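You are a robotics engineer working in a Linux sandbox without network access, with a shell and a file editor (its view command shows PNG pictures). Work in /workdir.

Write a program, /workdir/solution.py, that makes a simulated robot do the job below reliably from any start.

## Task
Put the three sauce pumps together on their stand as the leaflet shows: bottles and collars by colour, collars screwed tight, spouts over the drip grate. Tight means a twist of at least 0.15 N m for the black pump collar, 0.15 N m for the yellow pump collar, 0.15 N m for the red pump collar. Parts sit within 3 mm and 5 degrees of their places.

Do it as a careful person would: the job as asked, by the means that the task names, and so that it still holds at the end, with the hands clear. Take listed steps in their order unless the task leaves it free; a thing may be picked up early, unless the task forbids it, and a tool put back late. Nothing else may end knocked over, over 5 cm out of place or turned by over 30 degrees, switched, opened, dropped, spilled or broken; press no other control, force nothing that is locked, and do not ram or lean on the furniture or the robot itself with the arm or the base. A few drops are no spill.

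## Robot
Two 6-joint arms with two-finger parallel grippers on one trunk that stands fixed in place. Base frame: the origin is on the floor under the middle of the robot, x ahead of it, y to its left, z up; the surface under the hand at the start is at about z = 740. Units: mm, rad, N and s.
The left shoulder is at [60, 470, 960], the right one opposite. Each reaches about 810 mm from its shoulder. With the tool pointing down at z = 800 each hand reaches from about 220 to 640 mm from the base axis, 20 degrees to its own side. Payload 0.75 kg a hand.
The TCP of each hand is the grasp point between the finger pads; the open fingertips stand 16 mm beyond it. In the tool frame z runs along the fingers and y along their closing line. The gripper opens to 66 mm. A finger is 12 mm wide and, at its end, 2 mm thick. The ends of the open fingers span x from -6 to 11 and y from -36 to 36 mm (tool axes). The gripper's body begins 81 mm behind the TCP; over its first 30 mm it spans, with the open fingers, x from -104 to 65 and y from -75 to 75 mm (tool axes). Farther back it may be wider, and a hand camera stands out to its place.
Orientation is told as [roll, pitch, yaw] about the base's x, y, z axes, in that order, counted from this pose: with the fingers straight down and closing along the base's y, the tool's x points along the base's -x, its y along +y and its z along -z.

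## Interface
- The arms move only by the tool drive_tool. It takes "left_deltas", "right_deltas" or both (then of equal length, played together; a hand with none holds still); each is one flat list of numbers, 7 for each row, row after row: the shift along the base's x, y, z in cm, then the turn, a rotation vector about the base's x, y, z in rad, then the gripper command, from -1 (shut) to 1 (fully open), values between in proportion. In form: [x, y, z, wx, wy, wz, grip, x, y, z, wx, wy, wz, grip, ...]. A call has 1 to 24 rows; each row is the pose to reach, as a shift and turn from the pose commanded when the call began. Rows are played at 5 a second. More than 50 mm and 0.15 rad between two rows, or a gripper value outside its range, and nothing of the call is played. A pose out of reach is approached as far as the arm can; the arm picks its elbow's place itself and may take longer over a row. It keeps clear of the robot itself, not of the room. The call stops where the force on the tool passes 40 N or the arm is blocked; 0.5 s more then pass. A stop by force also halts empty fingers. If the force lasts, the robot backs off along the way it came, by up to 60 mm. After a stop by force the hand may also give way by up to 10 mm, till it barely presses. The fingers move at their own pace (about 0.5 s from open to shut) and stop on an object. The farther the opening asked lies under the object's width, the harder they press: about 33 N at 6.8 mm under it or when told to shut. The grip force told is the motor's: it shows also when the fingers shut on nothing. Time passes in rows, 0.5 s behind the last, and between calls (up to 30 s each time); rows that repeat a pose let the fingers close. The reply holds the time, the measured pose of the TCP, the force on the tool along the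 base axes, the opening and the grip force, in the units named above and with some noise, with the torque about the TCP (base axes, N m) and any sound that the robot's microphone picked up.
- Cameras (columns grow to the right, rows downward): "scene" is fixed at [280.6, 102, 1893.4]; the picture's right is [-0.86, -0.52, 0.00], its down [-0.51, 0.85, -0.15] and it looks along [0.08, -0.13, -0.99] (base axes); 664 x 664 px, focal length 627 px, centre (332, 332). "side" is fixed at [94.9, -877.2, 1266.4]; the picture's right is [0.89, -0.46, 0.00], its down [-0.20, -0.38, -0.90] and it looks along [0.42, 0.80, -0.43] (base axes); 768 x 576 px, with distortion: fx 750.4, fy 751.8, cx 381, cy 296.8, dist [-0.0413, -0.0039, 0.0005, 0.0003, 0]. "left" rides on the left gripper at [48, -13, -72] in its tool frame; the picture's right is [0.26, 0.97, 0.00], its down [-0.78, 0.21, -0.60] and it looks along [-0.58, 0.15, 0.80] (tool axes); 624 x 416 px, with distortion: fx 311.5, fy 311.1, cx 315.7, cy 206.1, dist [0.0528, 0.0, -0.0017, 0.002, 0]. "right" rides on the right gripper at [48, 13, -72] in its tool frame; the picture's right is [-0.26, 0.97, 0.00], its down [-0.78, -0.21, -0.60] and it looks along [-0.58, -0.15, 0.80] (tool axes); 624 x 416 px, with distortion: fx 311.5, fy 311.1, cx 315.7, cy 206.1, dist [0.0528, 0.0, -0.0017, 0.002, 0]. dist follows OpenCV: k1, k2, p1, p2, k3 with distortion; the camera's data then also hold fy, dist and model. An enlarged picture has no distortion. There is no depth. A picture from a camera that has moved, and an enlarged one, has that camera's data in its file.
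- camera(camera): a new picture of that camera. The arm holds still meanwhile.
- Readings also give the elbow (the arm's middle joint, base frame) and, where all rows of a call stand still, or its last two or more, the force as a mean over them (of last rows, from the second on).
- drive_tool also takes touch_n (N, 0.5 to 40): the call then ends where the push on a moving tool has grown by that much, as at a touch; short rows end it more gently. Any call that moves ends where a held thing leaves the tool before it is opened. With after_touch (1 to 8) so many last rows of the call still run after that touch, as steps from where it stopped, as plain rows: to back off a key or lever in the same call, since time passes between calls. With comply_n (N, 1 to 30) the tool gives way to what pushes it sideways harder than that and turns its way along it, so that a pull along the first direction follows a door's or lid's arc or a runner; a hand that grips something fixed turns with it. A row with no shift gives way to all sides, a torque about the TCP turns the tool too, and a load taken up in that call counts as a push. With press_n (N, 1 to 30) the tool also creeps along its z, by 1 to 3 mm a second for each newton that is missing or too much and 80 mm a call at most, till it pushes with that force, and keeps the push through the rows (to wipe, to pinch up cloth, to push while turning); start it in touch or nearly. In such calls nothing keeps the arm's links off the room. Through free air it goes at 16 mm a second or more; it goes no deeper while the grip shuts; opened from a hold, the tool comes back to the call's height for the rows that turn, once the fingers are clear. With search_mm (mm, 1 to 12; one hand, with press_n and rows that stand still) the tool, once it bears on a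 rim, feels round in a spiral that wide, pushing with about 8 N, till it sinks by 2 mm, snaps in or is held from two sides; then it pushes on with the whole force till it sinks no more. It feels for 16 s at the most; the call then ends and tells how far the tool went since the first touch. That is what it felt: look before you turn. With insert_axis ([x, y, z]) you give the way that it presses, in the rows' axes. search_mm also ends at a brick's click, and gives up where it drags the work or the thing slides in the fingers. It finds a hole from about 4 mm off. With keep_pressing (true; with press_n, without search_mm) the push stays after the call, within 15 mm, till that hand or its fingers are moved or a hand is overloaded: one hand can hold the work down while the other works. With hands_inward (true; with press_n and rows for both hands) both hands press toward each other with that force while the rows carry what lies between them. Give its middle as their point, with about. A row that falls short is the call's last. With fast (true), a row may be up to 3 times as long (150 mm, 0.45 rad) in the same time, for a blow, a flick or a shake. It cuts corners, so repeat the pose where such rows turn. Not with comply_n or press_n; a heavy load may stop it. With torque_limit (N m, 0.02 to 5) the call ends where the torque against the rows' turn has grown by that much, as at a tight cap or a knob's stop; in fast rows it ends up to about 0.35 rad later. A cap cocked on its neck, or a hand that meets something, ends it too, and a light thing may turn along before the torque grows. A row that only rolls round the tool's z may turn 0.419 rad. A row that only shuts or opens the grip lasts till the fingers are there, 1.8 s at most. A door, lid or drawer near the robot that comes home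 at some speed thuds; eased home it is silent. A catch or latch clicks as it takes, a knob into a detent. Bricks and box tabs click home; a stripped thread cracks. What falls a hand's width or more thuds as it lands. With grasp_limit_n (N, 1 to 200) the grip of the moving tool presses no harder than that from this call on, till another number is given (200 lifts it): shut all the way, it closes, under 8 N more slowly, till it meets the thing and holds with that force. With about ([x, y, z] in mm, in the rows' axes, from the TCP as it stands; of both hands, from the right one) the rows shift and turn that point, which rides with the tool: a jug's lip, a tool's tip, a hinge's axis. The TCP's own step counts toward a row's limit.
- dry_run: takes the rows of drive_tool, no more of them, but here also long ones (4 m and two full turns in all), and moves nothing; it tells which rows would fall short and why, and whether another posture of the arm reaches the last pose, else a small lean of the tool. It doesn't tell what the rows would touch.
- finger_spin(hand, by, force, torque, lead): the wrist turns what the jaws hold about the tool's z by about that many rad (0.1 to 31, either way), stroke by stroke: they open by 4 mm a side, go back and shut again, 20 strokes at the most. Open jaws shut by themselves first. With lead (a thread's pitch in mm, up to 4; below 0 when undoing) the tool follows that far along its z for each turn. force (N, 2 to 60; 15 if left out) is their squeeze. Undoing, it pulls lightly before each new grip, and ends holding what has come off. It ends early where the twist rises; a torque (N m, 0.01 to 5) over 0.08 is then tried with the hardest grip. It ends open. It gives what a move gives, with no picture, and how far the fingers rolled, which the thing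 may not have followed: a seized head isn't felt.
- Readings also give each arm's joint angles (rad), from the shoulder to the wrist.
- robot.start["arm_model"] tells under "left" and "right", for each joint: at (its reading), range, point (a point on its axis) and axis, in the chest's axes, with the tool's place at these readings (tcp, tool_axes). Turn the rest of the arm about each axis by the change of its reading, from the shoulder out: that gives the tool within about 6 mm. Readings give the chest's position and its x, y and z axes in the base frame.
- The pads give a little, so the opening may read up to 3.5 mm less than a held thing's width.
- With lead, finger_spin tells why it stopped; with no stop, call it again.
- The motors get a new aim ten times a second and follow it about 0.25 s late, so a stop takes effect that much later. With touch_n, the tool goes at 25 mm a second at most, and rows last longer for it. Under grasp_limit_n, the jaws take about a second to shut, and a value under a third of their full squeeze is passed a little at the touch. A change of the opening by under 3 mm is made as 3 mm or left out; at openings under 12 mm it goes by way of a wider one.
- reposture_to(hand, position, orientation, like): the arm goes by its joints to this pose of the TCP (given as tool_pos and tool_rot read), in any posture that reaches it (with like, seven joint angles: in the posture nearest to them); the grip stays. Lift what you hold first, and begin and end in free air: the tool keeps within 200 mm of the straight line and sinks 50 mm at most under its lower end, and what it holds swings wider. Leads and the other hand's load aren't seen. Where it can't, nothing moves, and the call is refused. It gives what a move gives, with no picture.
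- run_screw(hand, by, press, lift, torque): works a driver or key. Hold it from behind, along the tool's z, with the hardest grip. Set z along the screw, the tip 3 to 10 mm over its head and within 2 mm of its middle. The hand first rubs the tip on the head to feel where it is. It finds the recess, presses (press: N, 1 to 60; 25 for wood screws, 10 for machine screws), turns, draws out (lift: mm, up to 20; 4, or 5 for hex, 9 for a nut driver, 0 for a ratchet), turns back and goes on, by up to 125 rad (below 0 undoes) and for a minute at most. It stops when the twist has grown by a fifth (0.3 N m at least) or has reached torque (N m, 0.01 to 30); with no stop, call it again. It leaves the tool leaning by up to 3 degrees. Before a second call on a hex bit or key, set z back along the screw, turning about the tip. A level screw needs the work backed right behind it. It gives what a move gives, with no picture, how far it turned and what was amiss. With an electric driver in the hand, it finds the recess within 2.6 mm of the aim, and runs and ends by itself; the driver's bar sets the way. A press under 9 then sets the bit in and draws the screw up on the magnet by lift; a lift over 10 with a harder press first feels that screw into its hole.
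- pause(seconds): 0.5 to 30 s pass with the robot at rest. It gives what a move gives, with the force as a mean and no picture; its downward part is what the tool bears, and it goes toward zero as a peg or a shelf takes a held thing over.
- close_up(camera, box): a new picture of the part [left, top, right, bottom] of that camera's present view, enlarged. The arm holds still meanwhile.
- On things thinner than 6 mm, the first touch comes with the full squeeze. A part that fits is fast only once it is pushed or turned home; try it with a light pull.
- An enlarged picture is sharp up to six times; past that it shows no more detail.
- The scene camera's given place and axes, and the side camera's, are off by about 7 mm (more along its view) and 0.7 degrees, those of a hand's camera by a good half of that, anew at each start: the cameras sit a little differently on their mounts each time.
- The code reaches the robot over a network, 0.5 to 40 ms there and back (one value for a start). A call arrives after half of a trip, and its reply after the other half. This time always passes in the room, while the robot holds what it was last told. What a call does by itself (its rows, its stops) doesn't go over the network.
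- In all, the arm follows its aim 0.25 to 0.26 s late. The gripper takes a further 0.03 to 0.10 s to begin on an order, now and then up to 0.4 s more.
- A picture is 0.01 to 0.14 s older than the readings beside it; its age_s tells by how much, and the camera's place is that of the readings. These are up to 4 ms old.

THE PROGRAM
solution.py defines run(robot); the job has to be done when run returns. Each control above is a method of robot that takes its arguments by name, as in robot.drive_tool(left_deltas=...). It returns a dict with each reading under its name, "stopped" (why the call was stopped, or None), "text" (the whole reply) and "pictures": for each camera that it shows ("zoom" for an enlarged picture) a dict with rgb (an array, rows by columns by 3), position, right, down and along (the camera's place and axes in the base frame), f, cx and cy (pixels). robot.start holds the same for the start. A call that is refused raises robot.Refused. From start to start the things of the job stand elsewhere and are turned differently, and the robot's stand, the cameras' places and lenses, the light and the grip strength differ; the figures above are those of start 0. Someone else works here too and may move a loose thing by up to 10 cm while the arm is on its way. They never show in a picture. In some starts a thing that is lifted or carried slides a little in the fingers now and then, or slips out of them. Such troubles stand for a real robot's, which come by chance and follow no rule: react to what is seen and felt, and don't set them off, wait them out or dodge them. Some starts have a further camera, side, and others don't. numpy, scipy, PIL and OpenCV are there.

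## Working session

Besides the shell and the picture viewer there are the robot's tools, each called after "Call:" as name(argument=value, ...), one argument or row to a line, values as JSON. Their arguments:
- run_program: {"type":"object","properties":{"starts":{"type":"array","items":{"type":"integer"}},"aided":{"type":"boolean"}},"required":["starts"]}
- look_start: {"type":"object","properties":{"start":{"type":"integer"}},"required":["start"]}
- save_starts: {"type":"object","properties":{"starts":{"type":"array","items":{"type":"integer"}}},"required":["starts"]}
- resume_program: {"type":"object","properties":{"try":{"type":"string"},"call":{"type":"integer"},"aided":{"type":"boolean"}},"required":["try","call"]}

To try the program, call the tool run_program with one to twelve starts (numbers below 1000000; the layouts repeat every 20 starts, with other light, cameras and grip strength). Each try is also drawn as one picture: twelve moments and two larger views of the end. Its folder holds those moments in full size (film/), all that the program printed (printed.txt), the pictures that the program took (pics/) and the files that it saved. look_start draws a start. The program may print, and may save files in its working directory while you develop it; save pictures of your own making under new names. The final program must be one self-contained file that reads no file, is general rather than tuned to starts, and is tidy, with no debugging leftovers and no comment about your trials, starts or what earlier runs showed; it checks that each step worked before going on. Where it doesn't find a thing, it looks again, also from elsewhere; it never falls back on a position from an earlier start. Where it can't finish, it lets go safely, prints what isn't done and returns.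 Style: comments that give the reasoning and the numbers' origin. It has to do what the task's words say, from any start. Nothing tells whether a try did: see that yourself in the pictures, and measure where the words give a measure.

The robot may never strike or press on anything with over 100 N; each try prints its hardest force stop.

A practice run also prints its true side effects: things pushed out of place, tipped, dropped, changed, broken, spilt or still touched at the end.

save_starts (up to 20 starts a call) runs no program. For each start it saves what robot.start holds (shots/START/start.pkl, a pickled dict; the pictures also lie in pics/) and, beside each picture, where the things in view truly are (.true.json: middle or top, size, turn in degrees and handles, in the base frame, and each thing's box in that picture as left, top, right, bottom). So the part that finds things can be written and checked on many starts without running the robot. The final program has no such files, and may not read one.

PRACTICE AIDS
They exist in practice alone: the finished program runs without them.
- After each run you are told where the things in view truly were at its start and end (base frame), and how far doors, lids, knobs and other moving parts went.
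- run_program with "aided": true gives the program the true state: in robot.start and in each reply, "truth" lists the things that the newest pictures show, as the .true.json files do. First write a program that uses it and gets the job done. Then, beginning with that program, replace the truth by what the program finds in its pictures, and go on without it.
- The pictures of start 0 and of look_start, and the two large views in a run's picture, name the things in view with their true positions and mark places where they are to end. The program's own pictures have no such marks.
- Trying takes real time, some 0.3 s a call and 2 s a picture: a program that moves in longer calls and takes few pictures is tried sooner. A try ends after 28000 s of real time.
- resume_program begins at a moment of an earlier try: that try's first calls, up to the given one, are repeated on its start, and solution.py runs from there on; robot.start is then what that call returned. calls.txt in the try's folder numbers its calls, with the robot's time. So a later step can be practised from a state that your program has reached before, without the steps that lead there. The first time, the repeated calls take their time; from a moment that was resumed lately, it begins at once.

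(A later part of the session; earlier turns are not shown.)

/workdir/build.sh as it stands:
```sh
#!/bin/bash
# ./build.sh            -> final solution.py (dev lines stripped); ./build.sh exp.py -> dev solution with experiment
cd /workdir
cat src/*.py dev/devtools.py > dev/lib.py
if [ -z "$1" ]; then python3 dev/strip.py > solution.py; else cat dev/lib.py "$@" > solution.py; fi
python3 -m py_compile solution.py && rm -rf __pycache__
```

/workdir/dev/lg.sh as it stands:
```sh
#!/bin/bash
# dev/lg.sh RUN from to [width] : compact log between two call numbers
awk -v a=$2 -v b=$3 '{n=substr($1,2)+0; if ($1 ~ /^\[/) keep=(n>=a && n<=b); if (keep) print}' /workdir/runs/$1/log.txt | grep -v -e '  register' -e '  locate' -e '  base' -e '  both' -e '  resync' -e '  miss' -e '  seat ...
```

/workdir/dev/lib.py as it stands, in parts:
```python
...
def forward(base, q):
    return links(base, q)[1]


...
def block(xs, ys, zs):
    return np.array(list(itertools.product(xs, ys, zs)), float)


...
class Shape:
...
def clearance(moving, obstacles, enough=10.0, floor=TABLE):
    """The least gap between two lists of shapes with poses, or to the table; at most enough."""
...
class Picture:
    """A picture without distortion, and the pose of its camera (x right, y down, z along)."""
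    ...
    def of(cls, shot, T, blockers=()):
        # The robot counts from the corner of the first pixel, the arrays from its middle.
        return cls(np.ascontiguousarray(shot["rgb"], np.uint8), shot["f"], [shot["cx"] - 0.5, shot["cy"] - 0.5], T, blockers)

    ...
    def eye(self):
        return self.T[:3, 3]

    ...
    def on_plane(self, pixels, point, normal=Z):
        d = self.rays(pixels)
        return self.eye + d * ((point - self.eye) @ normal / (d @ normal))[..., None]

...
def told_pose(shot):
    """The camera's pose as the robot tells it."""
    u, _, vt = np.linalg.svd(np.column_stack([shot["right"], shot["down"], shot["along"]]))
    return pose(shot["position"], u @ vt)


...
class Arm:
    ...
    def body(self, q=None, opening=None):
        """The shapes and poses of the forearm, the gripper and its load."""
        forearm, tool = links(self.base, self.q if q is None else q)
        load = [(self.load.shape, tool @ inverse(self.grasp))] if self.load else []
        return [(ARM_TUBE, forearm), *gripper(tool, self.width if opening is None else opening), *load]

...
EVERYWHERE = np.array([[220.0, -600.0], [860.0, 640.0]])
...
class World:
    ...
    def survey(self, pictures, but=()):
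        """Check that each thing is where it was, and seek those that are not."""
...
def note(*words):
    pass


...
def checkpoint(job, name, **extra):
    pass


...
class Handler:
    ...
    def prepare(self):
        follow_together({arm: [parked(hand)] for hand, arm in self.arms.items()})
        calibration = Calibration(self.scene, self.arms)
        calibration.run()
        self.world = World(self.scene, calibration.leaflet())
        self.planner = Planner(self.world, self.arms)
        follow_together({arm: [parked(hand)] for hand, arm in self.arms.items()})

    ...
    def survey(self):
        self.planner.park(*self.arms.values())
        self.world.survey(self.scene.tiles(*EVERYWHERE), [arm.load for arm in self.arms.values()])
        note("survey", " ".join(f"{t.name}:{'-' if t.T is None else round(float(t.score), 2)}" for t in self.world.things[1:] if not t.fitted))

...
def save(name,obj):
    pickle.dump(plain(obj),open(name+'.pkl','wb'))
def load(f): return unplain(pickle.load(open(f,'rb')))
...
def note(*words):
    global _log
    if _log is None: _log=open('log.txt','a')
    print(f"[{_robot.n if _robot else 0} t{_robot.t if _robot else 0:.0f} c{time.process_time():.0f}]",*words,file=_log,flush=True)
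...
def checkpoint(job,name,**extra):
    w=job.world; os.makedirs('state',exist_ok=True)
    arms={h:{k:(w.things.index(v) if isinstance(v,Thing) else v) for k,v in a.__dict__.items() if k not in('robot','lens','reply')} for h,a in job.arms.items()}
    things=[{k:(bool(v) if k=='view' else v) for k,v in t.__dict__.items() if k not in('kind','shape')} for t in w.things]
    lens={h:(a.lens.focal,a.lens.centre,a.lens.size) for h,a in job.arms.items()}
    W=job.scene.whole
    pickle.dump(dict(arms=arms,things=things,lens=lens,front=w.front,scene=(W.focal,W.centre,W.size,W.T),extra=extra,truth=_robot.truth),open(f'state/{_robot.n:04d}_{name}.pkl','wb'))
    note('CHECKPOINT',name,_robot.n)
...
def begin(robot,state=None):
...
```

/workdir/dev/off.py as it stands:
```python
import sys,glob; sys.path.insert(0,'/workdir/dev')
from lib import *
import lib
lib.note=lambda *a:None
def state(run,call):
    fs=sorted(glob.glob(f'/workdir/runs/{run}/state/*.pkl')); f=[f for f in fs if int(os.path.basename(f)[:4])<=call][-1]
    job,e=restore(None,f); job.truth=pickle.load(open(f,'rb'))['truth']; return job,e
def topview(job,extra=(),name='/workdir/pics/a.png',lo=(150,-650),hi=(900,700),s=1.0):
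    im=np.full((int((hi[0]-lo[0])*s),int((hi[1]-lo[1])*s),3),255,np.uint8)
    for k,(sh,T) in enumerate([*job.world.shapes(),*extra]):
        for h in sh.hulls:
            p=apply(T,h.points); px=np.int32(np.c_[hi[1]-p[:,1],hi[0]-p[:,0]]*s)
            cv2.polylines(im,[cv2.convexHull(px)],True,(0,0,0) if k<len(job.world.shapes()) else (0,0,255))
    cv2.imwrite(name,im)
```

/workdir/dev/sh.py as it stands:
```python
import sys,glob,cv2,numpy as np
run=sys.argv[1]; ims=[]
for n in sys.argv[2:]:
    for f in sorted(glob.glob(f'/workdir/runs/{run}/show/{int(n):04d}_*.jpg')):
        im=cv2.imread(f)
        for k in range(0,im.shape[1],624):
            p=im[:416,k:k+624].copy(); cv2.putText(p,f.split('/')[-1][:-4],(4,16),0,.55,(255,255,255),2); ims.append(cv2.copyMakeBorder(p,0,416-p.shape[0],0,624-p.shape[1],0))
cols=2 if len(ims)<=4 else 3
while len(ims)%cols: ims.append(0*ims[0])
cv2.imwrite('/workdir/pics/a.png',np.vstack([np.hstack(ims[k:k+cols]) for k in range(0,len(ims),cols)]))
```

View /workdir/pics/a.png

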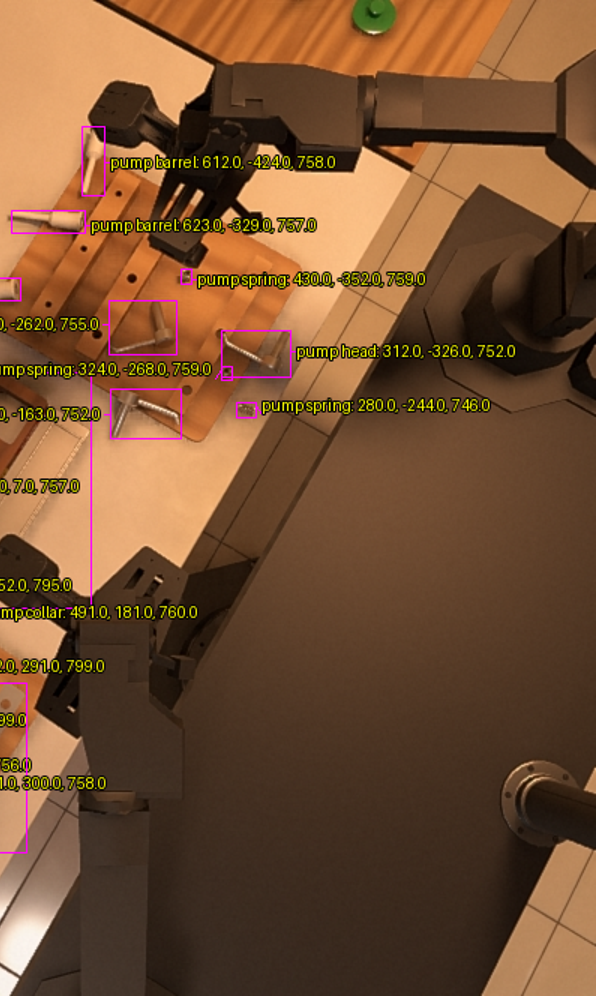

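```bash
cd /workdir; cat > dev/m9.py <<'E'
from off import *
import json
d=json.load(open('/workdir/start0/pics/000_scene.json')); d['rgb']=np.zeros((664,664,3)); 
P=Picture.of(d,told_pose(d))
for u in [(480,185),(330,437),(185,715),(596,258),(545,815),(590,818),(470,995),(590,730),(415,300),(425,395),(520,412),(470,240),(500,225),(0,985),(22,1000-5)]:
    print(u,P.on_plane(np.array([(u[0]+400)/1.5,u[1]/1.5]),Z*833).round())
for run in '048_start20','048_start26','048_start21','048_start22','048_start24':
  bad=[int(l.split()[0][1:]) for l in open(f'/workdir/runs/{run}/trace.txt') if 'robot\'s body' in l]
  for f in sorted(glob.glob(f'/workdir/runs/{run}/state/*above.pkl')):
    n=int(os.path.basename(f)[:4]); job,e=state(run,n)
    for h,q in e['lookers']:
        if q is None: continue
        a=job.arms[h]; B=Shape([block((-150,170),(-600,600),(700,833))])
        c=[round(clearance([s],[(B,np.eye(4))],200,0)) for s in a.body(q)[:4]]
        if min(c)<90: print(run,n,h,c,forward(a.base,q)[:3,3].round(),'BAD' if any(n<b<n+9 for b in bad) else '')
E
python3 dev/m9.py
```

```text
(480, 185) [ 166. -601.  833.]
(330, 437) [ 171. -237.  833.]
(185, 715) [157. 120. 833.]
(596, 258) [   5. -590.  833.]
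(545, 815) [-231.   11.  833.]
(590, 818) [-274.  -12.  833.]
(470, 995) [-246.  215.  833.]
(590, 730) [-233.  -95.  833.]
(415, 300) [ 165. -433.  833.]
(425, 395) [ 101. -337.  833.]
(520, 412) [  -3. -376.  833.]
(470, 240) [ 144. -533.  833.]
(500, 225) [ 122. -568.  833.]
(0, 985) [184. 462. 833.]
(22, 995) [159. 458. 833.]
048_start20 149 right [80, 54, 58, 5] [101. -80. 914.] BAD
048_start20 190 right [42, 38, 16, -24] [ 88. -87. 883.] BAD
048_start20 234 right [36, 40, 11, -31] [195. -13. 877.] BAD
048_start20 309 right [36, 40, 11, -31] [195. -13. 877.] BAD
048_start20 366 right [52, 46, 13, -20] [ 217. -148.  877.] BAD
048_start20 390 right [52, 46, 13, -20] [ 217. -148.  877.] BAD
048_start20 687 right [56, 77, 32, 1] [ 281. -112.  866.] 
048_start20 760 right [75, 137, 78, 54] [ 333. -240.  866.] 
048_start20 1093 left [63, 34, 76, 6] [251. -96. 915.] 
048_start26 187 right [79, 48, 59, 3] [132. -36. 912.] 
048_start26 393 right [42, 44, -2, -29] [133. -73. 879.] BAD
048_start26 449 right [42, 44, -2, -29] [129. -71. 879.] BAD
048_start26 475 right [42, 44, -2, -29] [129. -71. 879.] BAD
048_start26 531 right [42, 44, -2, -29] [129. -71. 879.] BAD
048_start26 557 right [42, 44, -2, -29] [129. -71. 879.] BAD
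048_start26 613 right [42, 44, -2, -29] [129. -71. 879.] BAD
048_start26 639 right [42, 44, -2, -29] [129. -71. 879.] BAD
048_start21 172 right [41, 44, 1, -26] [ 81.  94. 881.] BAD
048_start21 223 right [71, 77, 48, -9] [242. -41. 907.] 
048_start21 291 right [80, 84, 88, 15] [316. -40. 910.] 
048_start21 341 left [80, 55, 120, 42] [289. 219. 892.] 
048_start22 93 right [53, 32, 7, -25] [157. -85. 867.] BAD
048_start22 135 right [44, 43, 16, -18] [ 67. -41. 888.] BAD
048_start22 180 right [81, 78, 39, 20] [ 157. -113.  931.] 
048_start22 319 right [64, 93, 38, 21] [ 275. -309.  882.] 
048_start22 520 left [107, 95, 200, 84] [344. 216. 936.] 
048_start24 196 right [41, 67, 33, -12] [293. 125. 883.] 
048_start24 355 right [38, 50, 2, -25] [134.  67. 883.] BAD
048_start24 571 right [38, 50, 2, -25] [134.  67. 883.] BAD
```

```bash
cd /workdir; grep -B3 -A2 "54 N" runs/048_start22/trace.txt | cut -c1-140; n=$(grep "TROUBLE fit_part stopped" runs/048_start22/log.txt | head -1 | cut -d' ' -f1 | tr -d '['); dev/lg.sh 048_start22 $((n-14)) $n 250 | sed 's/TRUE.*//' ; dev/lg.sh 048_start22 590 745 170 | grep -v survey| sed 's/TRUE.*//' | head -24;  dev/lg.sh 048_start22 590 745 400 | grep survey | sed 's/.*head/head/' | head -8
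```

```text
#600 t827.0 drive_tool {'right_deltas': 1} r:[286.5, -240.8, 756.2] F[1.5, -2.5, 25.7] w33.6  []
#601 t827.8 drive_tool {'right_deltas': 1} r:[286.5, -240.8, 756.2] F[-1.3, -4.6, 30.8] w33.8  []
#602 t828.5 drive_tool {'right_deltas': 1} r:[286.6, -240.5, 756.0] F[0.6, -4.6, 38.5] w34.2  []
#603 t829.3 drive_tool {'right_deltas': 1} r:[285.8, -242.4, 756.3] F[-1.9, -0.8, 0.5] w31.3 stopped in row 1 (right hand): the force on the
#604 t830.4 pause {'seconds': 0.5}   ['stops so far: 1, the hardest at 54 N']
#605 t831.4 pause {'seconds': 0.5}   ['stops so far: 1, the hardest at 54 N']
#606 t832.3 drive_tool {'right_deltas': 1, 'grasp_limit_n': 200} r:[286.0, -242.4, 756.3] F[0.2, 0.8, 0.5] w45.4  ['stops so far: 1, the har
#607 t833.9 drive_tool {'right_deltas': 5} r:[300.6, -241.0, 803.1] F[-1.7, 0.1, -8.0] w45.4  ['stops so far: 1, the hardest at 54 N']
#608 t838.9 drive_tool {'right_deltas': 22} r:[130.0, -699.5, 1069.5] F[1.6, -3.1, -5.0] w45.4  ['stops so far: 1, the hardest at 54 N']
#609 t838.9 close_up {'camera': 'scene'}   
#610 t838.9 close_up {'camera': 'scene'}   
--
#618 t838.9 close_up {'camera': 'scene'}   
#619 t838.9 close_up {'camera': 'scene'}   
#620 t838.9 close_up {'camera': 'scene'}   
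#621 t845.5 reposture_to {'hand': 'right', 'position': [124.4949419297745, -700.5392783505276, 1074.1826305700513]} r:[125.9, -700.6, 1071.0
#622 t849.8 drive_tool {'right_deltas': 19} r:[304.5, -295.2, 821.8] F[-2.2, -0.6, 4.0] w45.4  ['stops so far: 1, the hardest at 54 N']
#623 t849.8 close_up {'camera': 'right'}   
#624 t852.4 drive_tool {'right_deltas': 8} r:[291.8, -242.7, 797.7] F[-4.3, -4.3, 1.4] w32.3  ['stops so far: 1, the hardest at 54 N']
#625 t852.4 close_up {'camera': 'right'}   
#626 t853.6 pause {'seconds': 0.5}   ['stops so far: 1, the hardest at 54 N']
#627 t854.6 pause {'seconds': 0.5}   ['stops so far: 1, the hardest at 54 N']
#628 t859.7 drive_tool {'right_deltas': 22} r:[126.2, -701.3, 1064.8] F[1.6, -2.8, -5.8] w32.3  ['stops so far: 1, the hardest at 54 N']
#629 t859.7 close_up {'camera': 'scene'}   
#630 t859.7 close_up {'camera': 'scene'}   
--
#638 t859.7 close_up {'camera': 'scene'}   
#639 t859.7 close_up {'camera': 'scene'}   
#640 t859.7 close_up {'camera': 'scene'}   
#641 t868.9 drive_tool {'right_deltas': 19} r:[311.6, -275.6, 831.2] F[1.5, -0.2, 3.9] w32.3  ['stops so far: 1, the hardest at 54 N']
#642 t868.9 close_up {'camera': 'right'}   
#643 t871.3 drive_tool {'right_deltas': 6} r:[291.9, -244.6, 798.1] F[7.6, 5.1, -5.2] w32.3  ['stops so far: 1, the hardest at 54 N']
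#644 t871.3 close_up {'camera': 'right'}   
#645 t872.4 pause {'seconds': 0.5}   ['stops so far: 1, the hardest at 54 N']
#646 t873.5 pause {'seconds': 0.5}   ['stops so far: 1, the hardest at 54 N']
#647 t878.3 drive_tool {'right_deltas': 21} r:[124.4, -703.3, 1063.8] F[2.6, -2.0, -6.5] w32.3  ['stops so far: 1, the hardest at 54 N']
#648 t878.3 close_up {'camera': 'scene'}   
#649 t878.3 close_up {'camera': 'scene'}   
--
#657 t878.3 close_up {'camera': 'scene'}   
#658 t878.3 close_up {'camera': 'scene'}   
#659 t878.3 close_up {'camera': 'scene'}   
#660 t888.3 drive_tool {'right_deltas': 24} r:[474.4, -453.7, 969.9] F[-11.0, -2.7, 0.1] w32.3  ['stops so far: 1, the hardest at 54 N']
#661 t892.0 drive_tool {'right_deltas': 16} r:[334.1, -52.2, 876.6] F[-1.1, -8.4, 3.1] w32.3  ['stops so far: 1, the hardest at 54 N']
#662 t892.0 close_up {'camera': 'right'}   
#663 t897.2 drive_tool {'right_deltas': 20} r:[387.2, -54.8, 899.6] F[-11.7, -14.0, -2.4] w32.3  ['stops so far: 1, the hardest at 54 N']
#664 t897.2 close_up {'camera': 'right'}   
#665 t898.5 pause {'seconds': 0.5}   ['stops so far: 1, the hardest at 54 N']
#666 t899.5 pause {'seconds': 0.5}   ['stops so far: 1, the hardest at 54 N']
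#667 t905.0 drive_tool {'right_deltas': 24} r:[233.1, -706.7, 1061.7] F[6.5, -9.4, 3.4] w32.3  ['stops so far: 1, the hardest at 54 N']
#668 t906.7 drive_tool {'right_deltas': 6} r:[126.4, -701.1, 1065.6] F[2.9, -9.2, 3.1] w32.3  ['stops so far: 1, the hardest at 54 N']
#669 t906.7 close_up {'camera': 'scene'}   
#670 t906.7 close_up {'camera': 'scene'}   
--
#678 t906.7 close_up {'camera': 'scene'}   
#679 t906.7 close_up {'camera': 'scene'}   
#680 t906.7 close_up {'camera': 'scene'}   
#681 t918.5 drive_tool {'right_deltas': 24} r:[453.4, -145.5, 854.1] F[-15.2, -7.7, 2.4] w32.3  ['stops so far: 1, the hardest at 54 N']
#682 t919.2 drive_tool {'right_deltas': 1} r:[446.8, -133.9, 850.9] F[-14.7, -9.1, 2.9] w32.3  ['stops so far: 1, the hardest at 54 N']
#683 t919.2 close_up {'camera': 'right'}   
#684 t933.2 pause {'seconds': 0.5}   ['stops so far: 1, the hardest at 54 N']
#685 t934.3 pause {'seconds': 0.5}   ['stops so far: 1, the hardest at 54 N']
#686 t939.7 drive_tool {'right_deltas': 24} r:[136.2, -704.7, 1063.0] F[3.2, -9.3, 3.4] w32.3  ['stops so far: 1, the hardest at 54 N']
#687 t940.7 drive_tool {'right_deltas': 2} r:[123.4, -703.2, 1063.7] F[3.2, -9.1, 4.3] w32.3  ['stops so far: 1, the hardest at 54 N']
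#688 t940.7 close_up {'camera': 'scene'}   
#689 t940.7 close_up {'camera': 'scene'}   
--
#697 t940.7 close_up {'camera': 'scene'}   
#698 t940.7 close_up {'camera': 'scene'}   
#699 t940.7 close_up {'camera': 'scene'}   
#700 t953.5 drive_tool {'right_deltas': 24} r:[448.2, -144.8, 854.9] F[-9.4, -4.6, 3.7] w32.3  ['stops so far: 1, the hardest at 54 N']
#701 t954.2 drive_tool {'right_deltas': 1} r:[443.3, -134.6, 850.9] F[-16.3, -6.9, 2.5] w32.3  ['stops so far: 1, the hardest at 54 N']
#702 t954.2 close_up {'camera': 'right'}   
#703 t955.4 pause {'seconds': 0.5}   ['stops so far: 1, the hardest at 54 N']
#704 t956.4 pause {'seconds': 0.5}   ['stops so far: 1, the hardest at 54 N']
#705 t961.9 drive_tool {'right_deltas': 24} r:[137.3, -706.0, 1062.2] F[4.5, -9.2, 2.8] w32.3  ['stops so far: 1, the hardest at 54 N']
#706 t962.8 drive_tool {'right_deltas': 2} r:[122.6, -703.5, 1063.7] F[3.2, -10.3, 3.8] w32.3  ['stops so far: 1, the hardest at 54 N']
#707 t962.8 close_up {'camera': 'scene'}   
#708 t962.8 close_up {'camera': 'scene'}   
--
#716 t962.8 close_up {'camera': 'scene'}   
#717 t962.8 close_up {'camera': 'scene'}   
#718 t962.8 close_up {'camera': 'scene'}   
#719 t975.0 drive_tool {'right_deltas': 24} r:[476.9, -341.2, 961.9] F[-11.3, -6.2, -0.5] w32.3  ['stops so far: 1, the hardest at 54 N']
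#720 t977.9 drive_tool {'right_deltas': 12} r:[304.8, -43.4, 849.3] F[-2.9, -10.9, 3.4] w32.3  ['stops so far: 1, the hardest at 54 N']
#721 t977.9 close_up {'camera': 'right'}   
#722 t979.3 pause {'seconds': 0.5}   ['stops so far: 1, the hardest at 54 N']
#723 t980.3 pause {'seconds': 0.5}   ['stops so far: 1, the hardest at 54 N']
#724 t986.0 drive_tool {'right_deltas': 24} r:[356.8, -637.1, 1025.5] F[11.8, -5.3, 0.9] w32.3  ['stops so far: 1, the hardest at 54 N']
#725 t989.4 drive_tool {'right_deltas': 14} r:[121.6, -702.8, 1064.2] F[3.1, -10.0, 3.6] w32.3  ['stops so far: 1, the hardest at 54 N']
#726 t989.4 close_up {'camera': 'scene'}   
#727 t989.4 close_up {'camera': 'scene'}   
--
#735 t989.4 close_up {'camera': 'scene'}   
#736 t989.4 close_up {'camera': 'scene'}   
#737 t989.4 close_up {'camera': 'scene'}   
#738 t1001.4 drive_tool {'right_deltas': 24} r:[432.4, -527.1, 1010.4] F[-10.5, -0.6, -2.3] w32.3  ['stops so far: 1, the hardest at 54 N']
#739 t1006.7 drive_tool {'right_deltas': 24} r:[321.3, -62.6, 868.5] F[-3.5, -10.5, 2.2] w32.3  ['stops so far: 1, the hardest at 54 N']
#740 t1006.7 close_up {'camera': 'right'}   
#741 t1008.0 pause {'seconds': 0.5}   ['stops so far: 1, the hardest at 54 N']
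#742 t1009.1 pause {'seconds': 0.5}   ['stops so far: 1, the hardest at 54 N']
#743 t1014.8 drive_tool {'right_deltas': 24} r:[423.0, -544.8, 988.4] F[13.4, -0.8, -1.6] w32.3  ['stops so far: 1, the hardest at 54 N']
#744 t1020.1 drive_tool {'right_deltas': 24} r:[120.7, -702.5, 1063.3] F[3.8, -9.3, 3.5] w32.3  ['stops so far: 1, the hardest at 54 N']
#745 t1020.1 camera {'camera': 'scene'}   
[589] coils yellow [0.05 0.16 0.3 ] 0.5176767676767676
[589] CHECKPOINT spring-yellow 589
[589] plans [('right', 0.69)]
[591] examine spring 0 [0.37 0.31 0.38 0.22] [ -1.02 -0.7 -3.83 -88.19 22.76 -10.82]
[591] take spring right cost 1.23 tool [ 287.74 -241.33 758.28] [-0.22 0.04 -0.98] grasp [ 0. 11.96 1.36] 32.0
[593] examine spring 0 [0.26] [ 0.37 -0.28 -0.16 -0.02 -1.73 3.8 ]
[603] TROUBLE fit_part stopped in row 1 (right hand): the force on the tool passed its limit at 54 N (the readings are from after the stop); the commanded pose is now the measured one ['fit_part', 'advance', 'fetch', 'take', 'grip', 'drive']
[591] examine spring 0 [0.37 0.31 0.38 0.22] [ -1.02 -0.7 -3.83 -88.19 22.76 -10.82]
[591] take spring right cost 1.23 tool [ 287.74 -241.33 758.28] [-0.22 0.04 -0.98] grasp [ 0. 11.96 1.36] 32.0
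[593] examine spring 0 [0.26] [ 0.37 -0.28 -0.16 -0.02 -1.73 3.8 ]
[603] TROUBLE fit_part stopped in row 1 (right hand): the force on the tool passed its limit at 54 N (the readings are from after the stop); the commanded pose is now the
[620] plans [('right', 1.24)]
[623] examine spring 0 [0.4 0.4 0.25 0.21] [ 0.88 -0.56 0.93 -88.88 4.22 4.68]
[623] take spring right cost 1.21 tool [ 285.77 -242.72 758.5 ] [-0.17 0.02 -0.98] grasp [ 0. 11.96 1.36] 32.0
[625] examine spring 0 [0.22] [-0.41 -1.05 0.49 -0.29 -4.58 1.29]
[625] TROUBLE fit_part the spring is not where it was seen ['fit_part', 'advance', 'fetch', 'take', 'examine']
[640] plans [('right', 1.0)]
[642] examine spring 0 [0.37 0.37 0.25 0.2 ] [ 0.79 -1.32 -0.59 -89.28 6.2 -6.79]
[642] take spring right cost 1.21 tool [ 284.86 -243.28 758.3 ] [-0.16 0.02 -0.99] grasp [ 0. 11.96 1.36] 32.0
[644] examine spring 0 [0.19] [-0.37 -0.63 -0.45 -0.21 -3.05 0.49]
[644] TROUBLE fit_part the spring is not where it was seen ['fit_part', 'advance', 'fetch', 'take', 'examine']
[659] plans [('right', 0.2)]
[662] examine spring 1 [0.28 0.24 0.18 0.26 0.22] [-3.95 -0.91 -1.23 9.76 3.3 -0.37]
[662] take spring right cost 0.02 tool [391.7 -52.22 858.91] [ 0. -0. -1.] grasp [-1.97 0.35 29. ] 32.0
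[664] examine spring 1 [0.04 0.03] [0.13 0.56 0.14 0.06 0.02 0.02]
[664] TROUBLE fit_part the spring is not where it was seen ['fit_part', 'advance', 'fetch', 'take', 'examine']
[680] plans [None]
[683] examine spring 1 [0.37 0.19 0. 0. 0.19] [-24.28 11.41 -2.65 11.43 23.28 50.58]
[683] TROUBLE fit_part no hand can take the spring as it lies ['fit_part', 'advance', 'fetch', 'regrasp']
[699] plans [None]
[702] examine spring 0 [0.22] [ -0.62 -3.18 -0.45 -37.06 36.7 61.97]
head:0.4 spring:0.34
head:0.4 spring:0.37
head:0.4 spring:0.47
head:0.4 spring:0.47
head:0.4 spring:0.34
head:0.4 spring:0.47
head:0.4 spring:0.47
```

```bash
cd /workdir; python3 dev/sh.py 048_start22 591 593 625 644 662 683
```

```text
(no output)
```

View /workdir/pics/a.png

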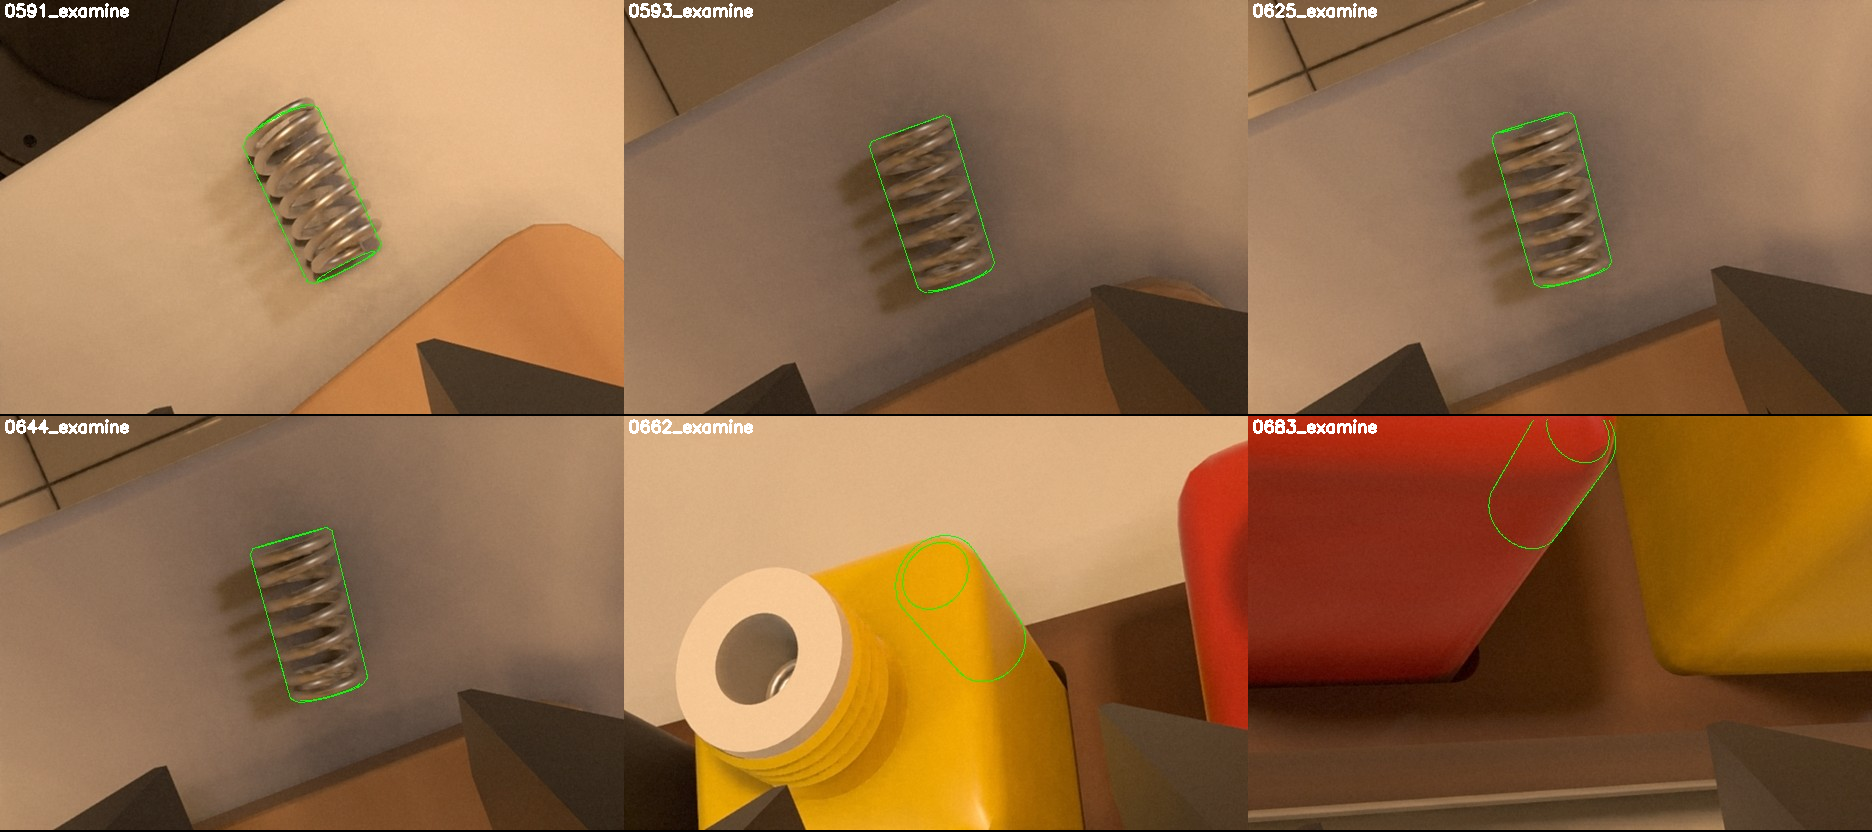

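```bash
cd /workdir; dev/lg.sh 048_start20 0 1400 150 | grep -e TROUBLE -e plans -e "take " -e "width" -e "check" -e coils| sed -e 's/TRUE.*//' -e 's/grasp \[/g[/' | awk '{n=substr($1,2)+0; if(n>680||n<70)print}' | cut -c1-140 | head -60
```

```text
[49] take head right cost 1.31 tool [ 416.56 -153.17 769.17] [ 0. -0.35 -0.94] g[-12.31 2.17 36. ] 32.0
[59] width 10.5 of 12.0
[684] width 53.9 of 55.0
[740] check yellow bottle 0.54 [-0.01 -0.7 -0.64 -0.68 -0.48 0.88] 
[740] plans [('left', 1.02)]
[743] take red bottle left cost 0.99 tool [599.03 376.54 852.65] [ 0.15 0.48 -0.87] g[ 1.88 -3.26 104.53] 49.0
[754] width 27.9 of 29.0
[909] check red bottle 0.56 [-0.16 0.44 -1.31 -0.12 0.4 -1.4 ] 
[909] plans [('right', 0.93), ('right', 1.35), ('right', 1.29)]
[911] take barrel right cost 0.93 tool [ 626.62 -208.84 770.38] [ 0.25 0.16 -0.95] g[ 0. 10.96 75.02] 40.0
[922] width 18.5 of 20.0
[956] check barrel 0.75 [-3.54 0.3 0.34 -0.02 2.45 0.02] 
[956] plans [('right', 1.32), ('right', 1.27)]
[959] take barrel right cost 1.28 tool [ 609.98 -328.71 771.27] [ 0.25 0.1 -0.96] g[ 0. 11.49 68.05] 40.0
[968] width 18.7 of 20.0
[969] TROUBLE fit_part the barrel cannot be put in as it is held ['fit_part', 'advance', 'insert']
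[986] TROUBLE fit_part the barrel cannot be put in as it is held ['fit_part', 'advance', 'insert']
[1026] plans [('right', 1.32), ('right', 1.02)]
[1028] take barrel right cost 1.02 tool [ 366.46 -490.7 762.73] [-0.12 -0.22 -0.97] g[ 0. 10.12 81.81] 40.0
[1036] width 18.5 of 20.0
[1077] check barrel 0.76 [ 0.07 -1.66 0. -1.24 0.11 -0. ] 
[1077] plans [('right', 1.32)]
[1080] take barrel right cost 1.5 tool [ 628.83 -445.84 769.3 ] [-0.01 0.04 -1. ] g[ 0. 11.5 78. ] 40.0
[1088] width 18.4 of 20.0
[1138] check barrel 0.74 [ 2.06 -2.16 -0.13 -1.41 -1.26 0.01] 
[1138] plans [('right', 0.11), ('right', 0.14), ('right', 1.25)]
[1141] take spring right cost 0.28 tool [ 340.52 -266.78 775.89] [-0.38 -0.08 -0.92] g[-1.07 6.06 27.56] 32.0
[1150] width 10.5 of 12.0
[1185] check spring 0.57 [ 0.1 1.8 20.38 5.65 1.93 -0.08] 
[1185] TROUBLE fit_part the spring is not down in its place ['fit_part', 'advance', 'insert', 'put_in', 'check']
[1201] plans [('left', 0.42)]
[1204] TROUBLE fit_part no hand can take the spring as it lies ['fit_part', 'advance', 'fetch', 'regrasp']
[1220] plans [None]
[1224] take spring left cost 0.65 tool [399.25 60.83 868.86] [-0. -0.01 -1. ] g[ 0. 5.77 30.49] 32.0
[1227] TROUBLE fit_part the spring lies otherwise than it seemed ['fit_part', 'advance', 'fetch', 'take']
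[1243] plans [('left', 0.79)]
[1246] TROUBLE fit_part no hand can take the spring as it lies ['fit_part', 'advance', 'fetch', 'regrasp']
[1262] plans [None]
[1265] take spring left cost 0.63 tool [401.33 65.66 868.62] [ 0.01 -0.03 -1. ] g[ 0. 5.77 30.49] 32.0
[1275] width 24.5 of 12.0
[1275] TROUBLE fit_part the fingers shut to 24.5 mm on the spring, not to 12.0 ['fit_part', 'advance', 'fetch', 'take']
[1293] plans [None]
[1296] take spring left cost 0.64 tool [401.68 64.31 868.66] [-0.01 0.08 -1. ] g[ 0. 5.77 30.49] 32.0
[1305] width 24.3 of 12.0
[1305] TROUBLE fit_part the fingers shut to 24.3 mm on the spring, not to 12.0 ['fit_part', 'advance', 'fetch', 'take']
[1323] plans [('left', 0.92)]
[1327] TROUBLE fit_part no hand can take the spring as it lies ['fit_part', 'advance', 'fetch', 'regrasp']
[1343] plans [None]
[1346] TROUBLE fit_part no hand can take the spring as it lies ['fit_part', 'advance', 'fetch', 'regrasp']
```

```bash
cd /workdir; dev/lg.sh 048_start20 1150 1186 420 | grep -v -e CHECK -e observer | cut -c1-330; dev/lg.sh 048_start20 930 957 160 | grep -e sight -e check -e depth; python3 dev/sh.py 048_start20 1180 1185 1204 1227; ls runs/048_start20/show | awk -F_ '$1>1150 && $1<1230' | grep jpg | tr '\n' ' '
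```

```text
[1150] width 10.5 of 12.0
[1160] sight spring to seat [ 3.43 -3.61 -52.95 0.05 0.52 -0.29] TRUE [([-89.0, 25.9, 142.0], 212.0, 1)]
[1166] sight spring to seat [ 1.87 -0.99 -43.97 1.09 0.16 -0.08] TRUE [([-86.0, 27.0, 133.0], 212.0, 1)]
[1179] down 4.1 [(-1.9, 1.0, 11.0, 0), (0.4, -0.3, 6.2, 0), (0.5, -0.5, 4.4, 0), (0.8, -0.3, 4.2, 0), (-0.1, 1.3, 3.4, 0), (-0.0, 1.3, 2.2, 3), (-0.4, -1.2, -3.4, 1), (1.4, 0.3, -3.5, 0), (1.3, 0.6, -5.3, 0), (-0.3, 1.2, -5.9, 1), (-0.1, -0.5, -8.3, 0), (0.2, 0.1, -8.5, 0), (0.8, 1.3, -8.8, 2), (0.7, 1.0, -8.9, 5)]
[1181] sight spring to seat [ 0.33 -1.74 -22.77 -3.9 -1.27 0.08] TRUE [([-88.1, 28.9, 114.0], 212.0, 1)]
[1181] depth 10.2 wanted 13.0
[1185] check spring 0.57 [ 0.1 1.8 20.38 5.65 1.93 -0.08] TRUE [([-86.1, 29.0, 89.0], 227.0, 0)]
[1185] TROUBLE fit_part the spring is not down in its place ['fit_part', 'advance', 'insert', 'put_in', 'check']
[932] sight barrel to seat [ -0.21 0.1 -112.33 -0.59 -1.54 -0.13] TRUE [([-85.1, 29.0, 173.0], -49.0, 1)]
[936] sight barrel to seat [ -1.05 1.74 -101.14 0.47 0.27 -0.24] TRUE [([-84.0, 28.1, 163.0], -49.0, 3)]
[952] sight barrel to seat [ -0.11 -0.04 -31.33 -0.25 0.38 0.24] TRUE [([-86.0, 28.0, 95.0], -49.0, 2)]
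[952] depth 58.7 wanted 62.0
[956] check barrel 0.75 [-3.54 0.3 0.34 -0.02 2.45 0.02] TRUE [([-85.1, 29.0, 64.0], -61.0, 0)]
1160_locate.jpg 1166_locate.jpg 1181_locate.jpg 1185_locate.jpg 1204_examine.jpg 1224_examine.jpg 1227_examine.jpg 
```

View /workdir/pics/a.png

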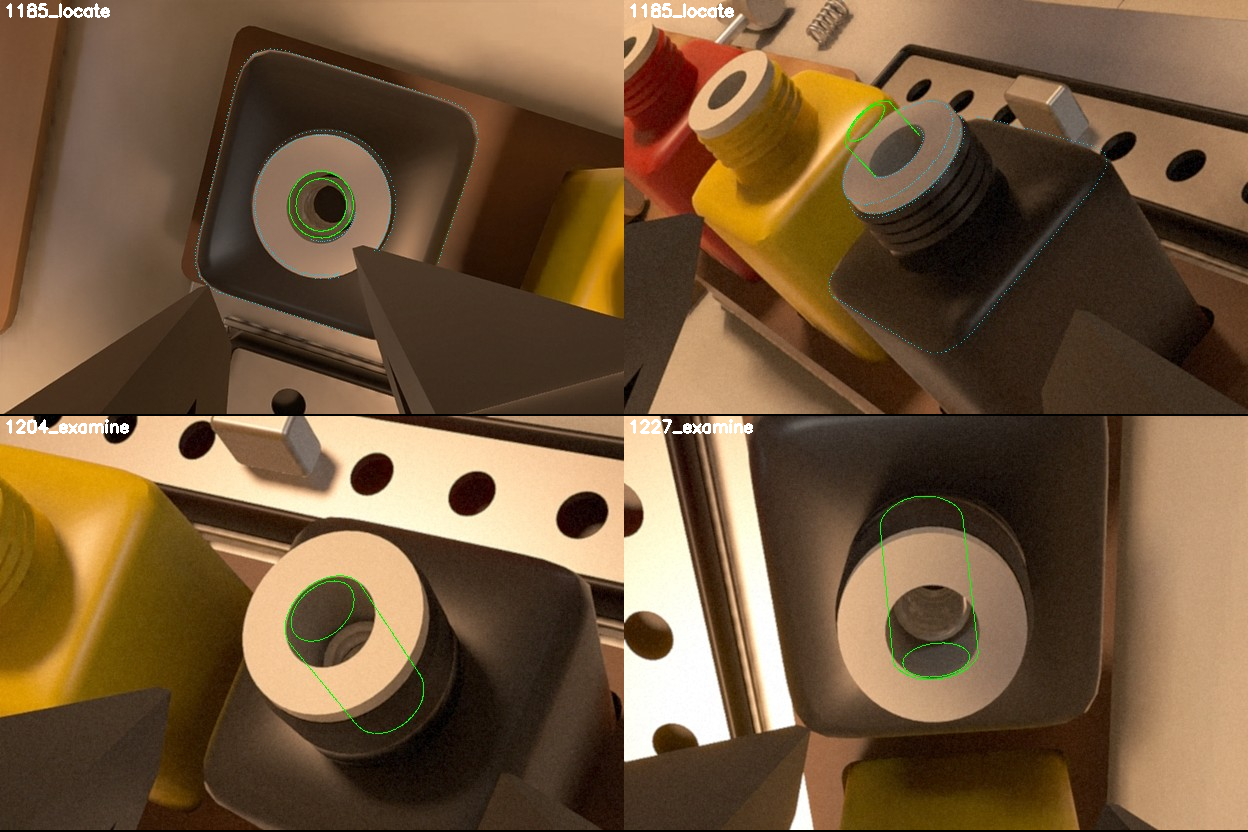

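```bash
cd /workdir
cat > dev/e19.py <<'E'
def run(robot):
    job,_=begin(robot); job.prepare(); checkpoint(job,'prepare')
    tiles=job.scene.tiles(*EVERYWHERE); save('tiles',dict(tiles=tiles,truth=job.robot.camera(camera='scene')['truth']))
    job.world.survey(tiles); checkpoint(job,'surveyed')
    note("survey", " ".join(f"{t.name}:{'-' if t.T is None else round(float(t.score), 2)}" for t in job.world.things[1:]))
E
./build.sh dev/e19.py
```

```text
(no output)
```

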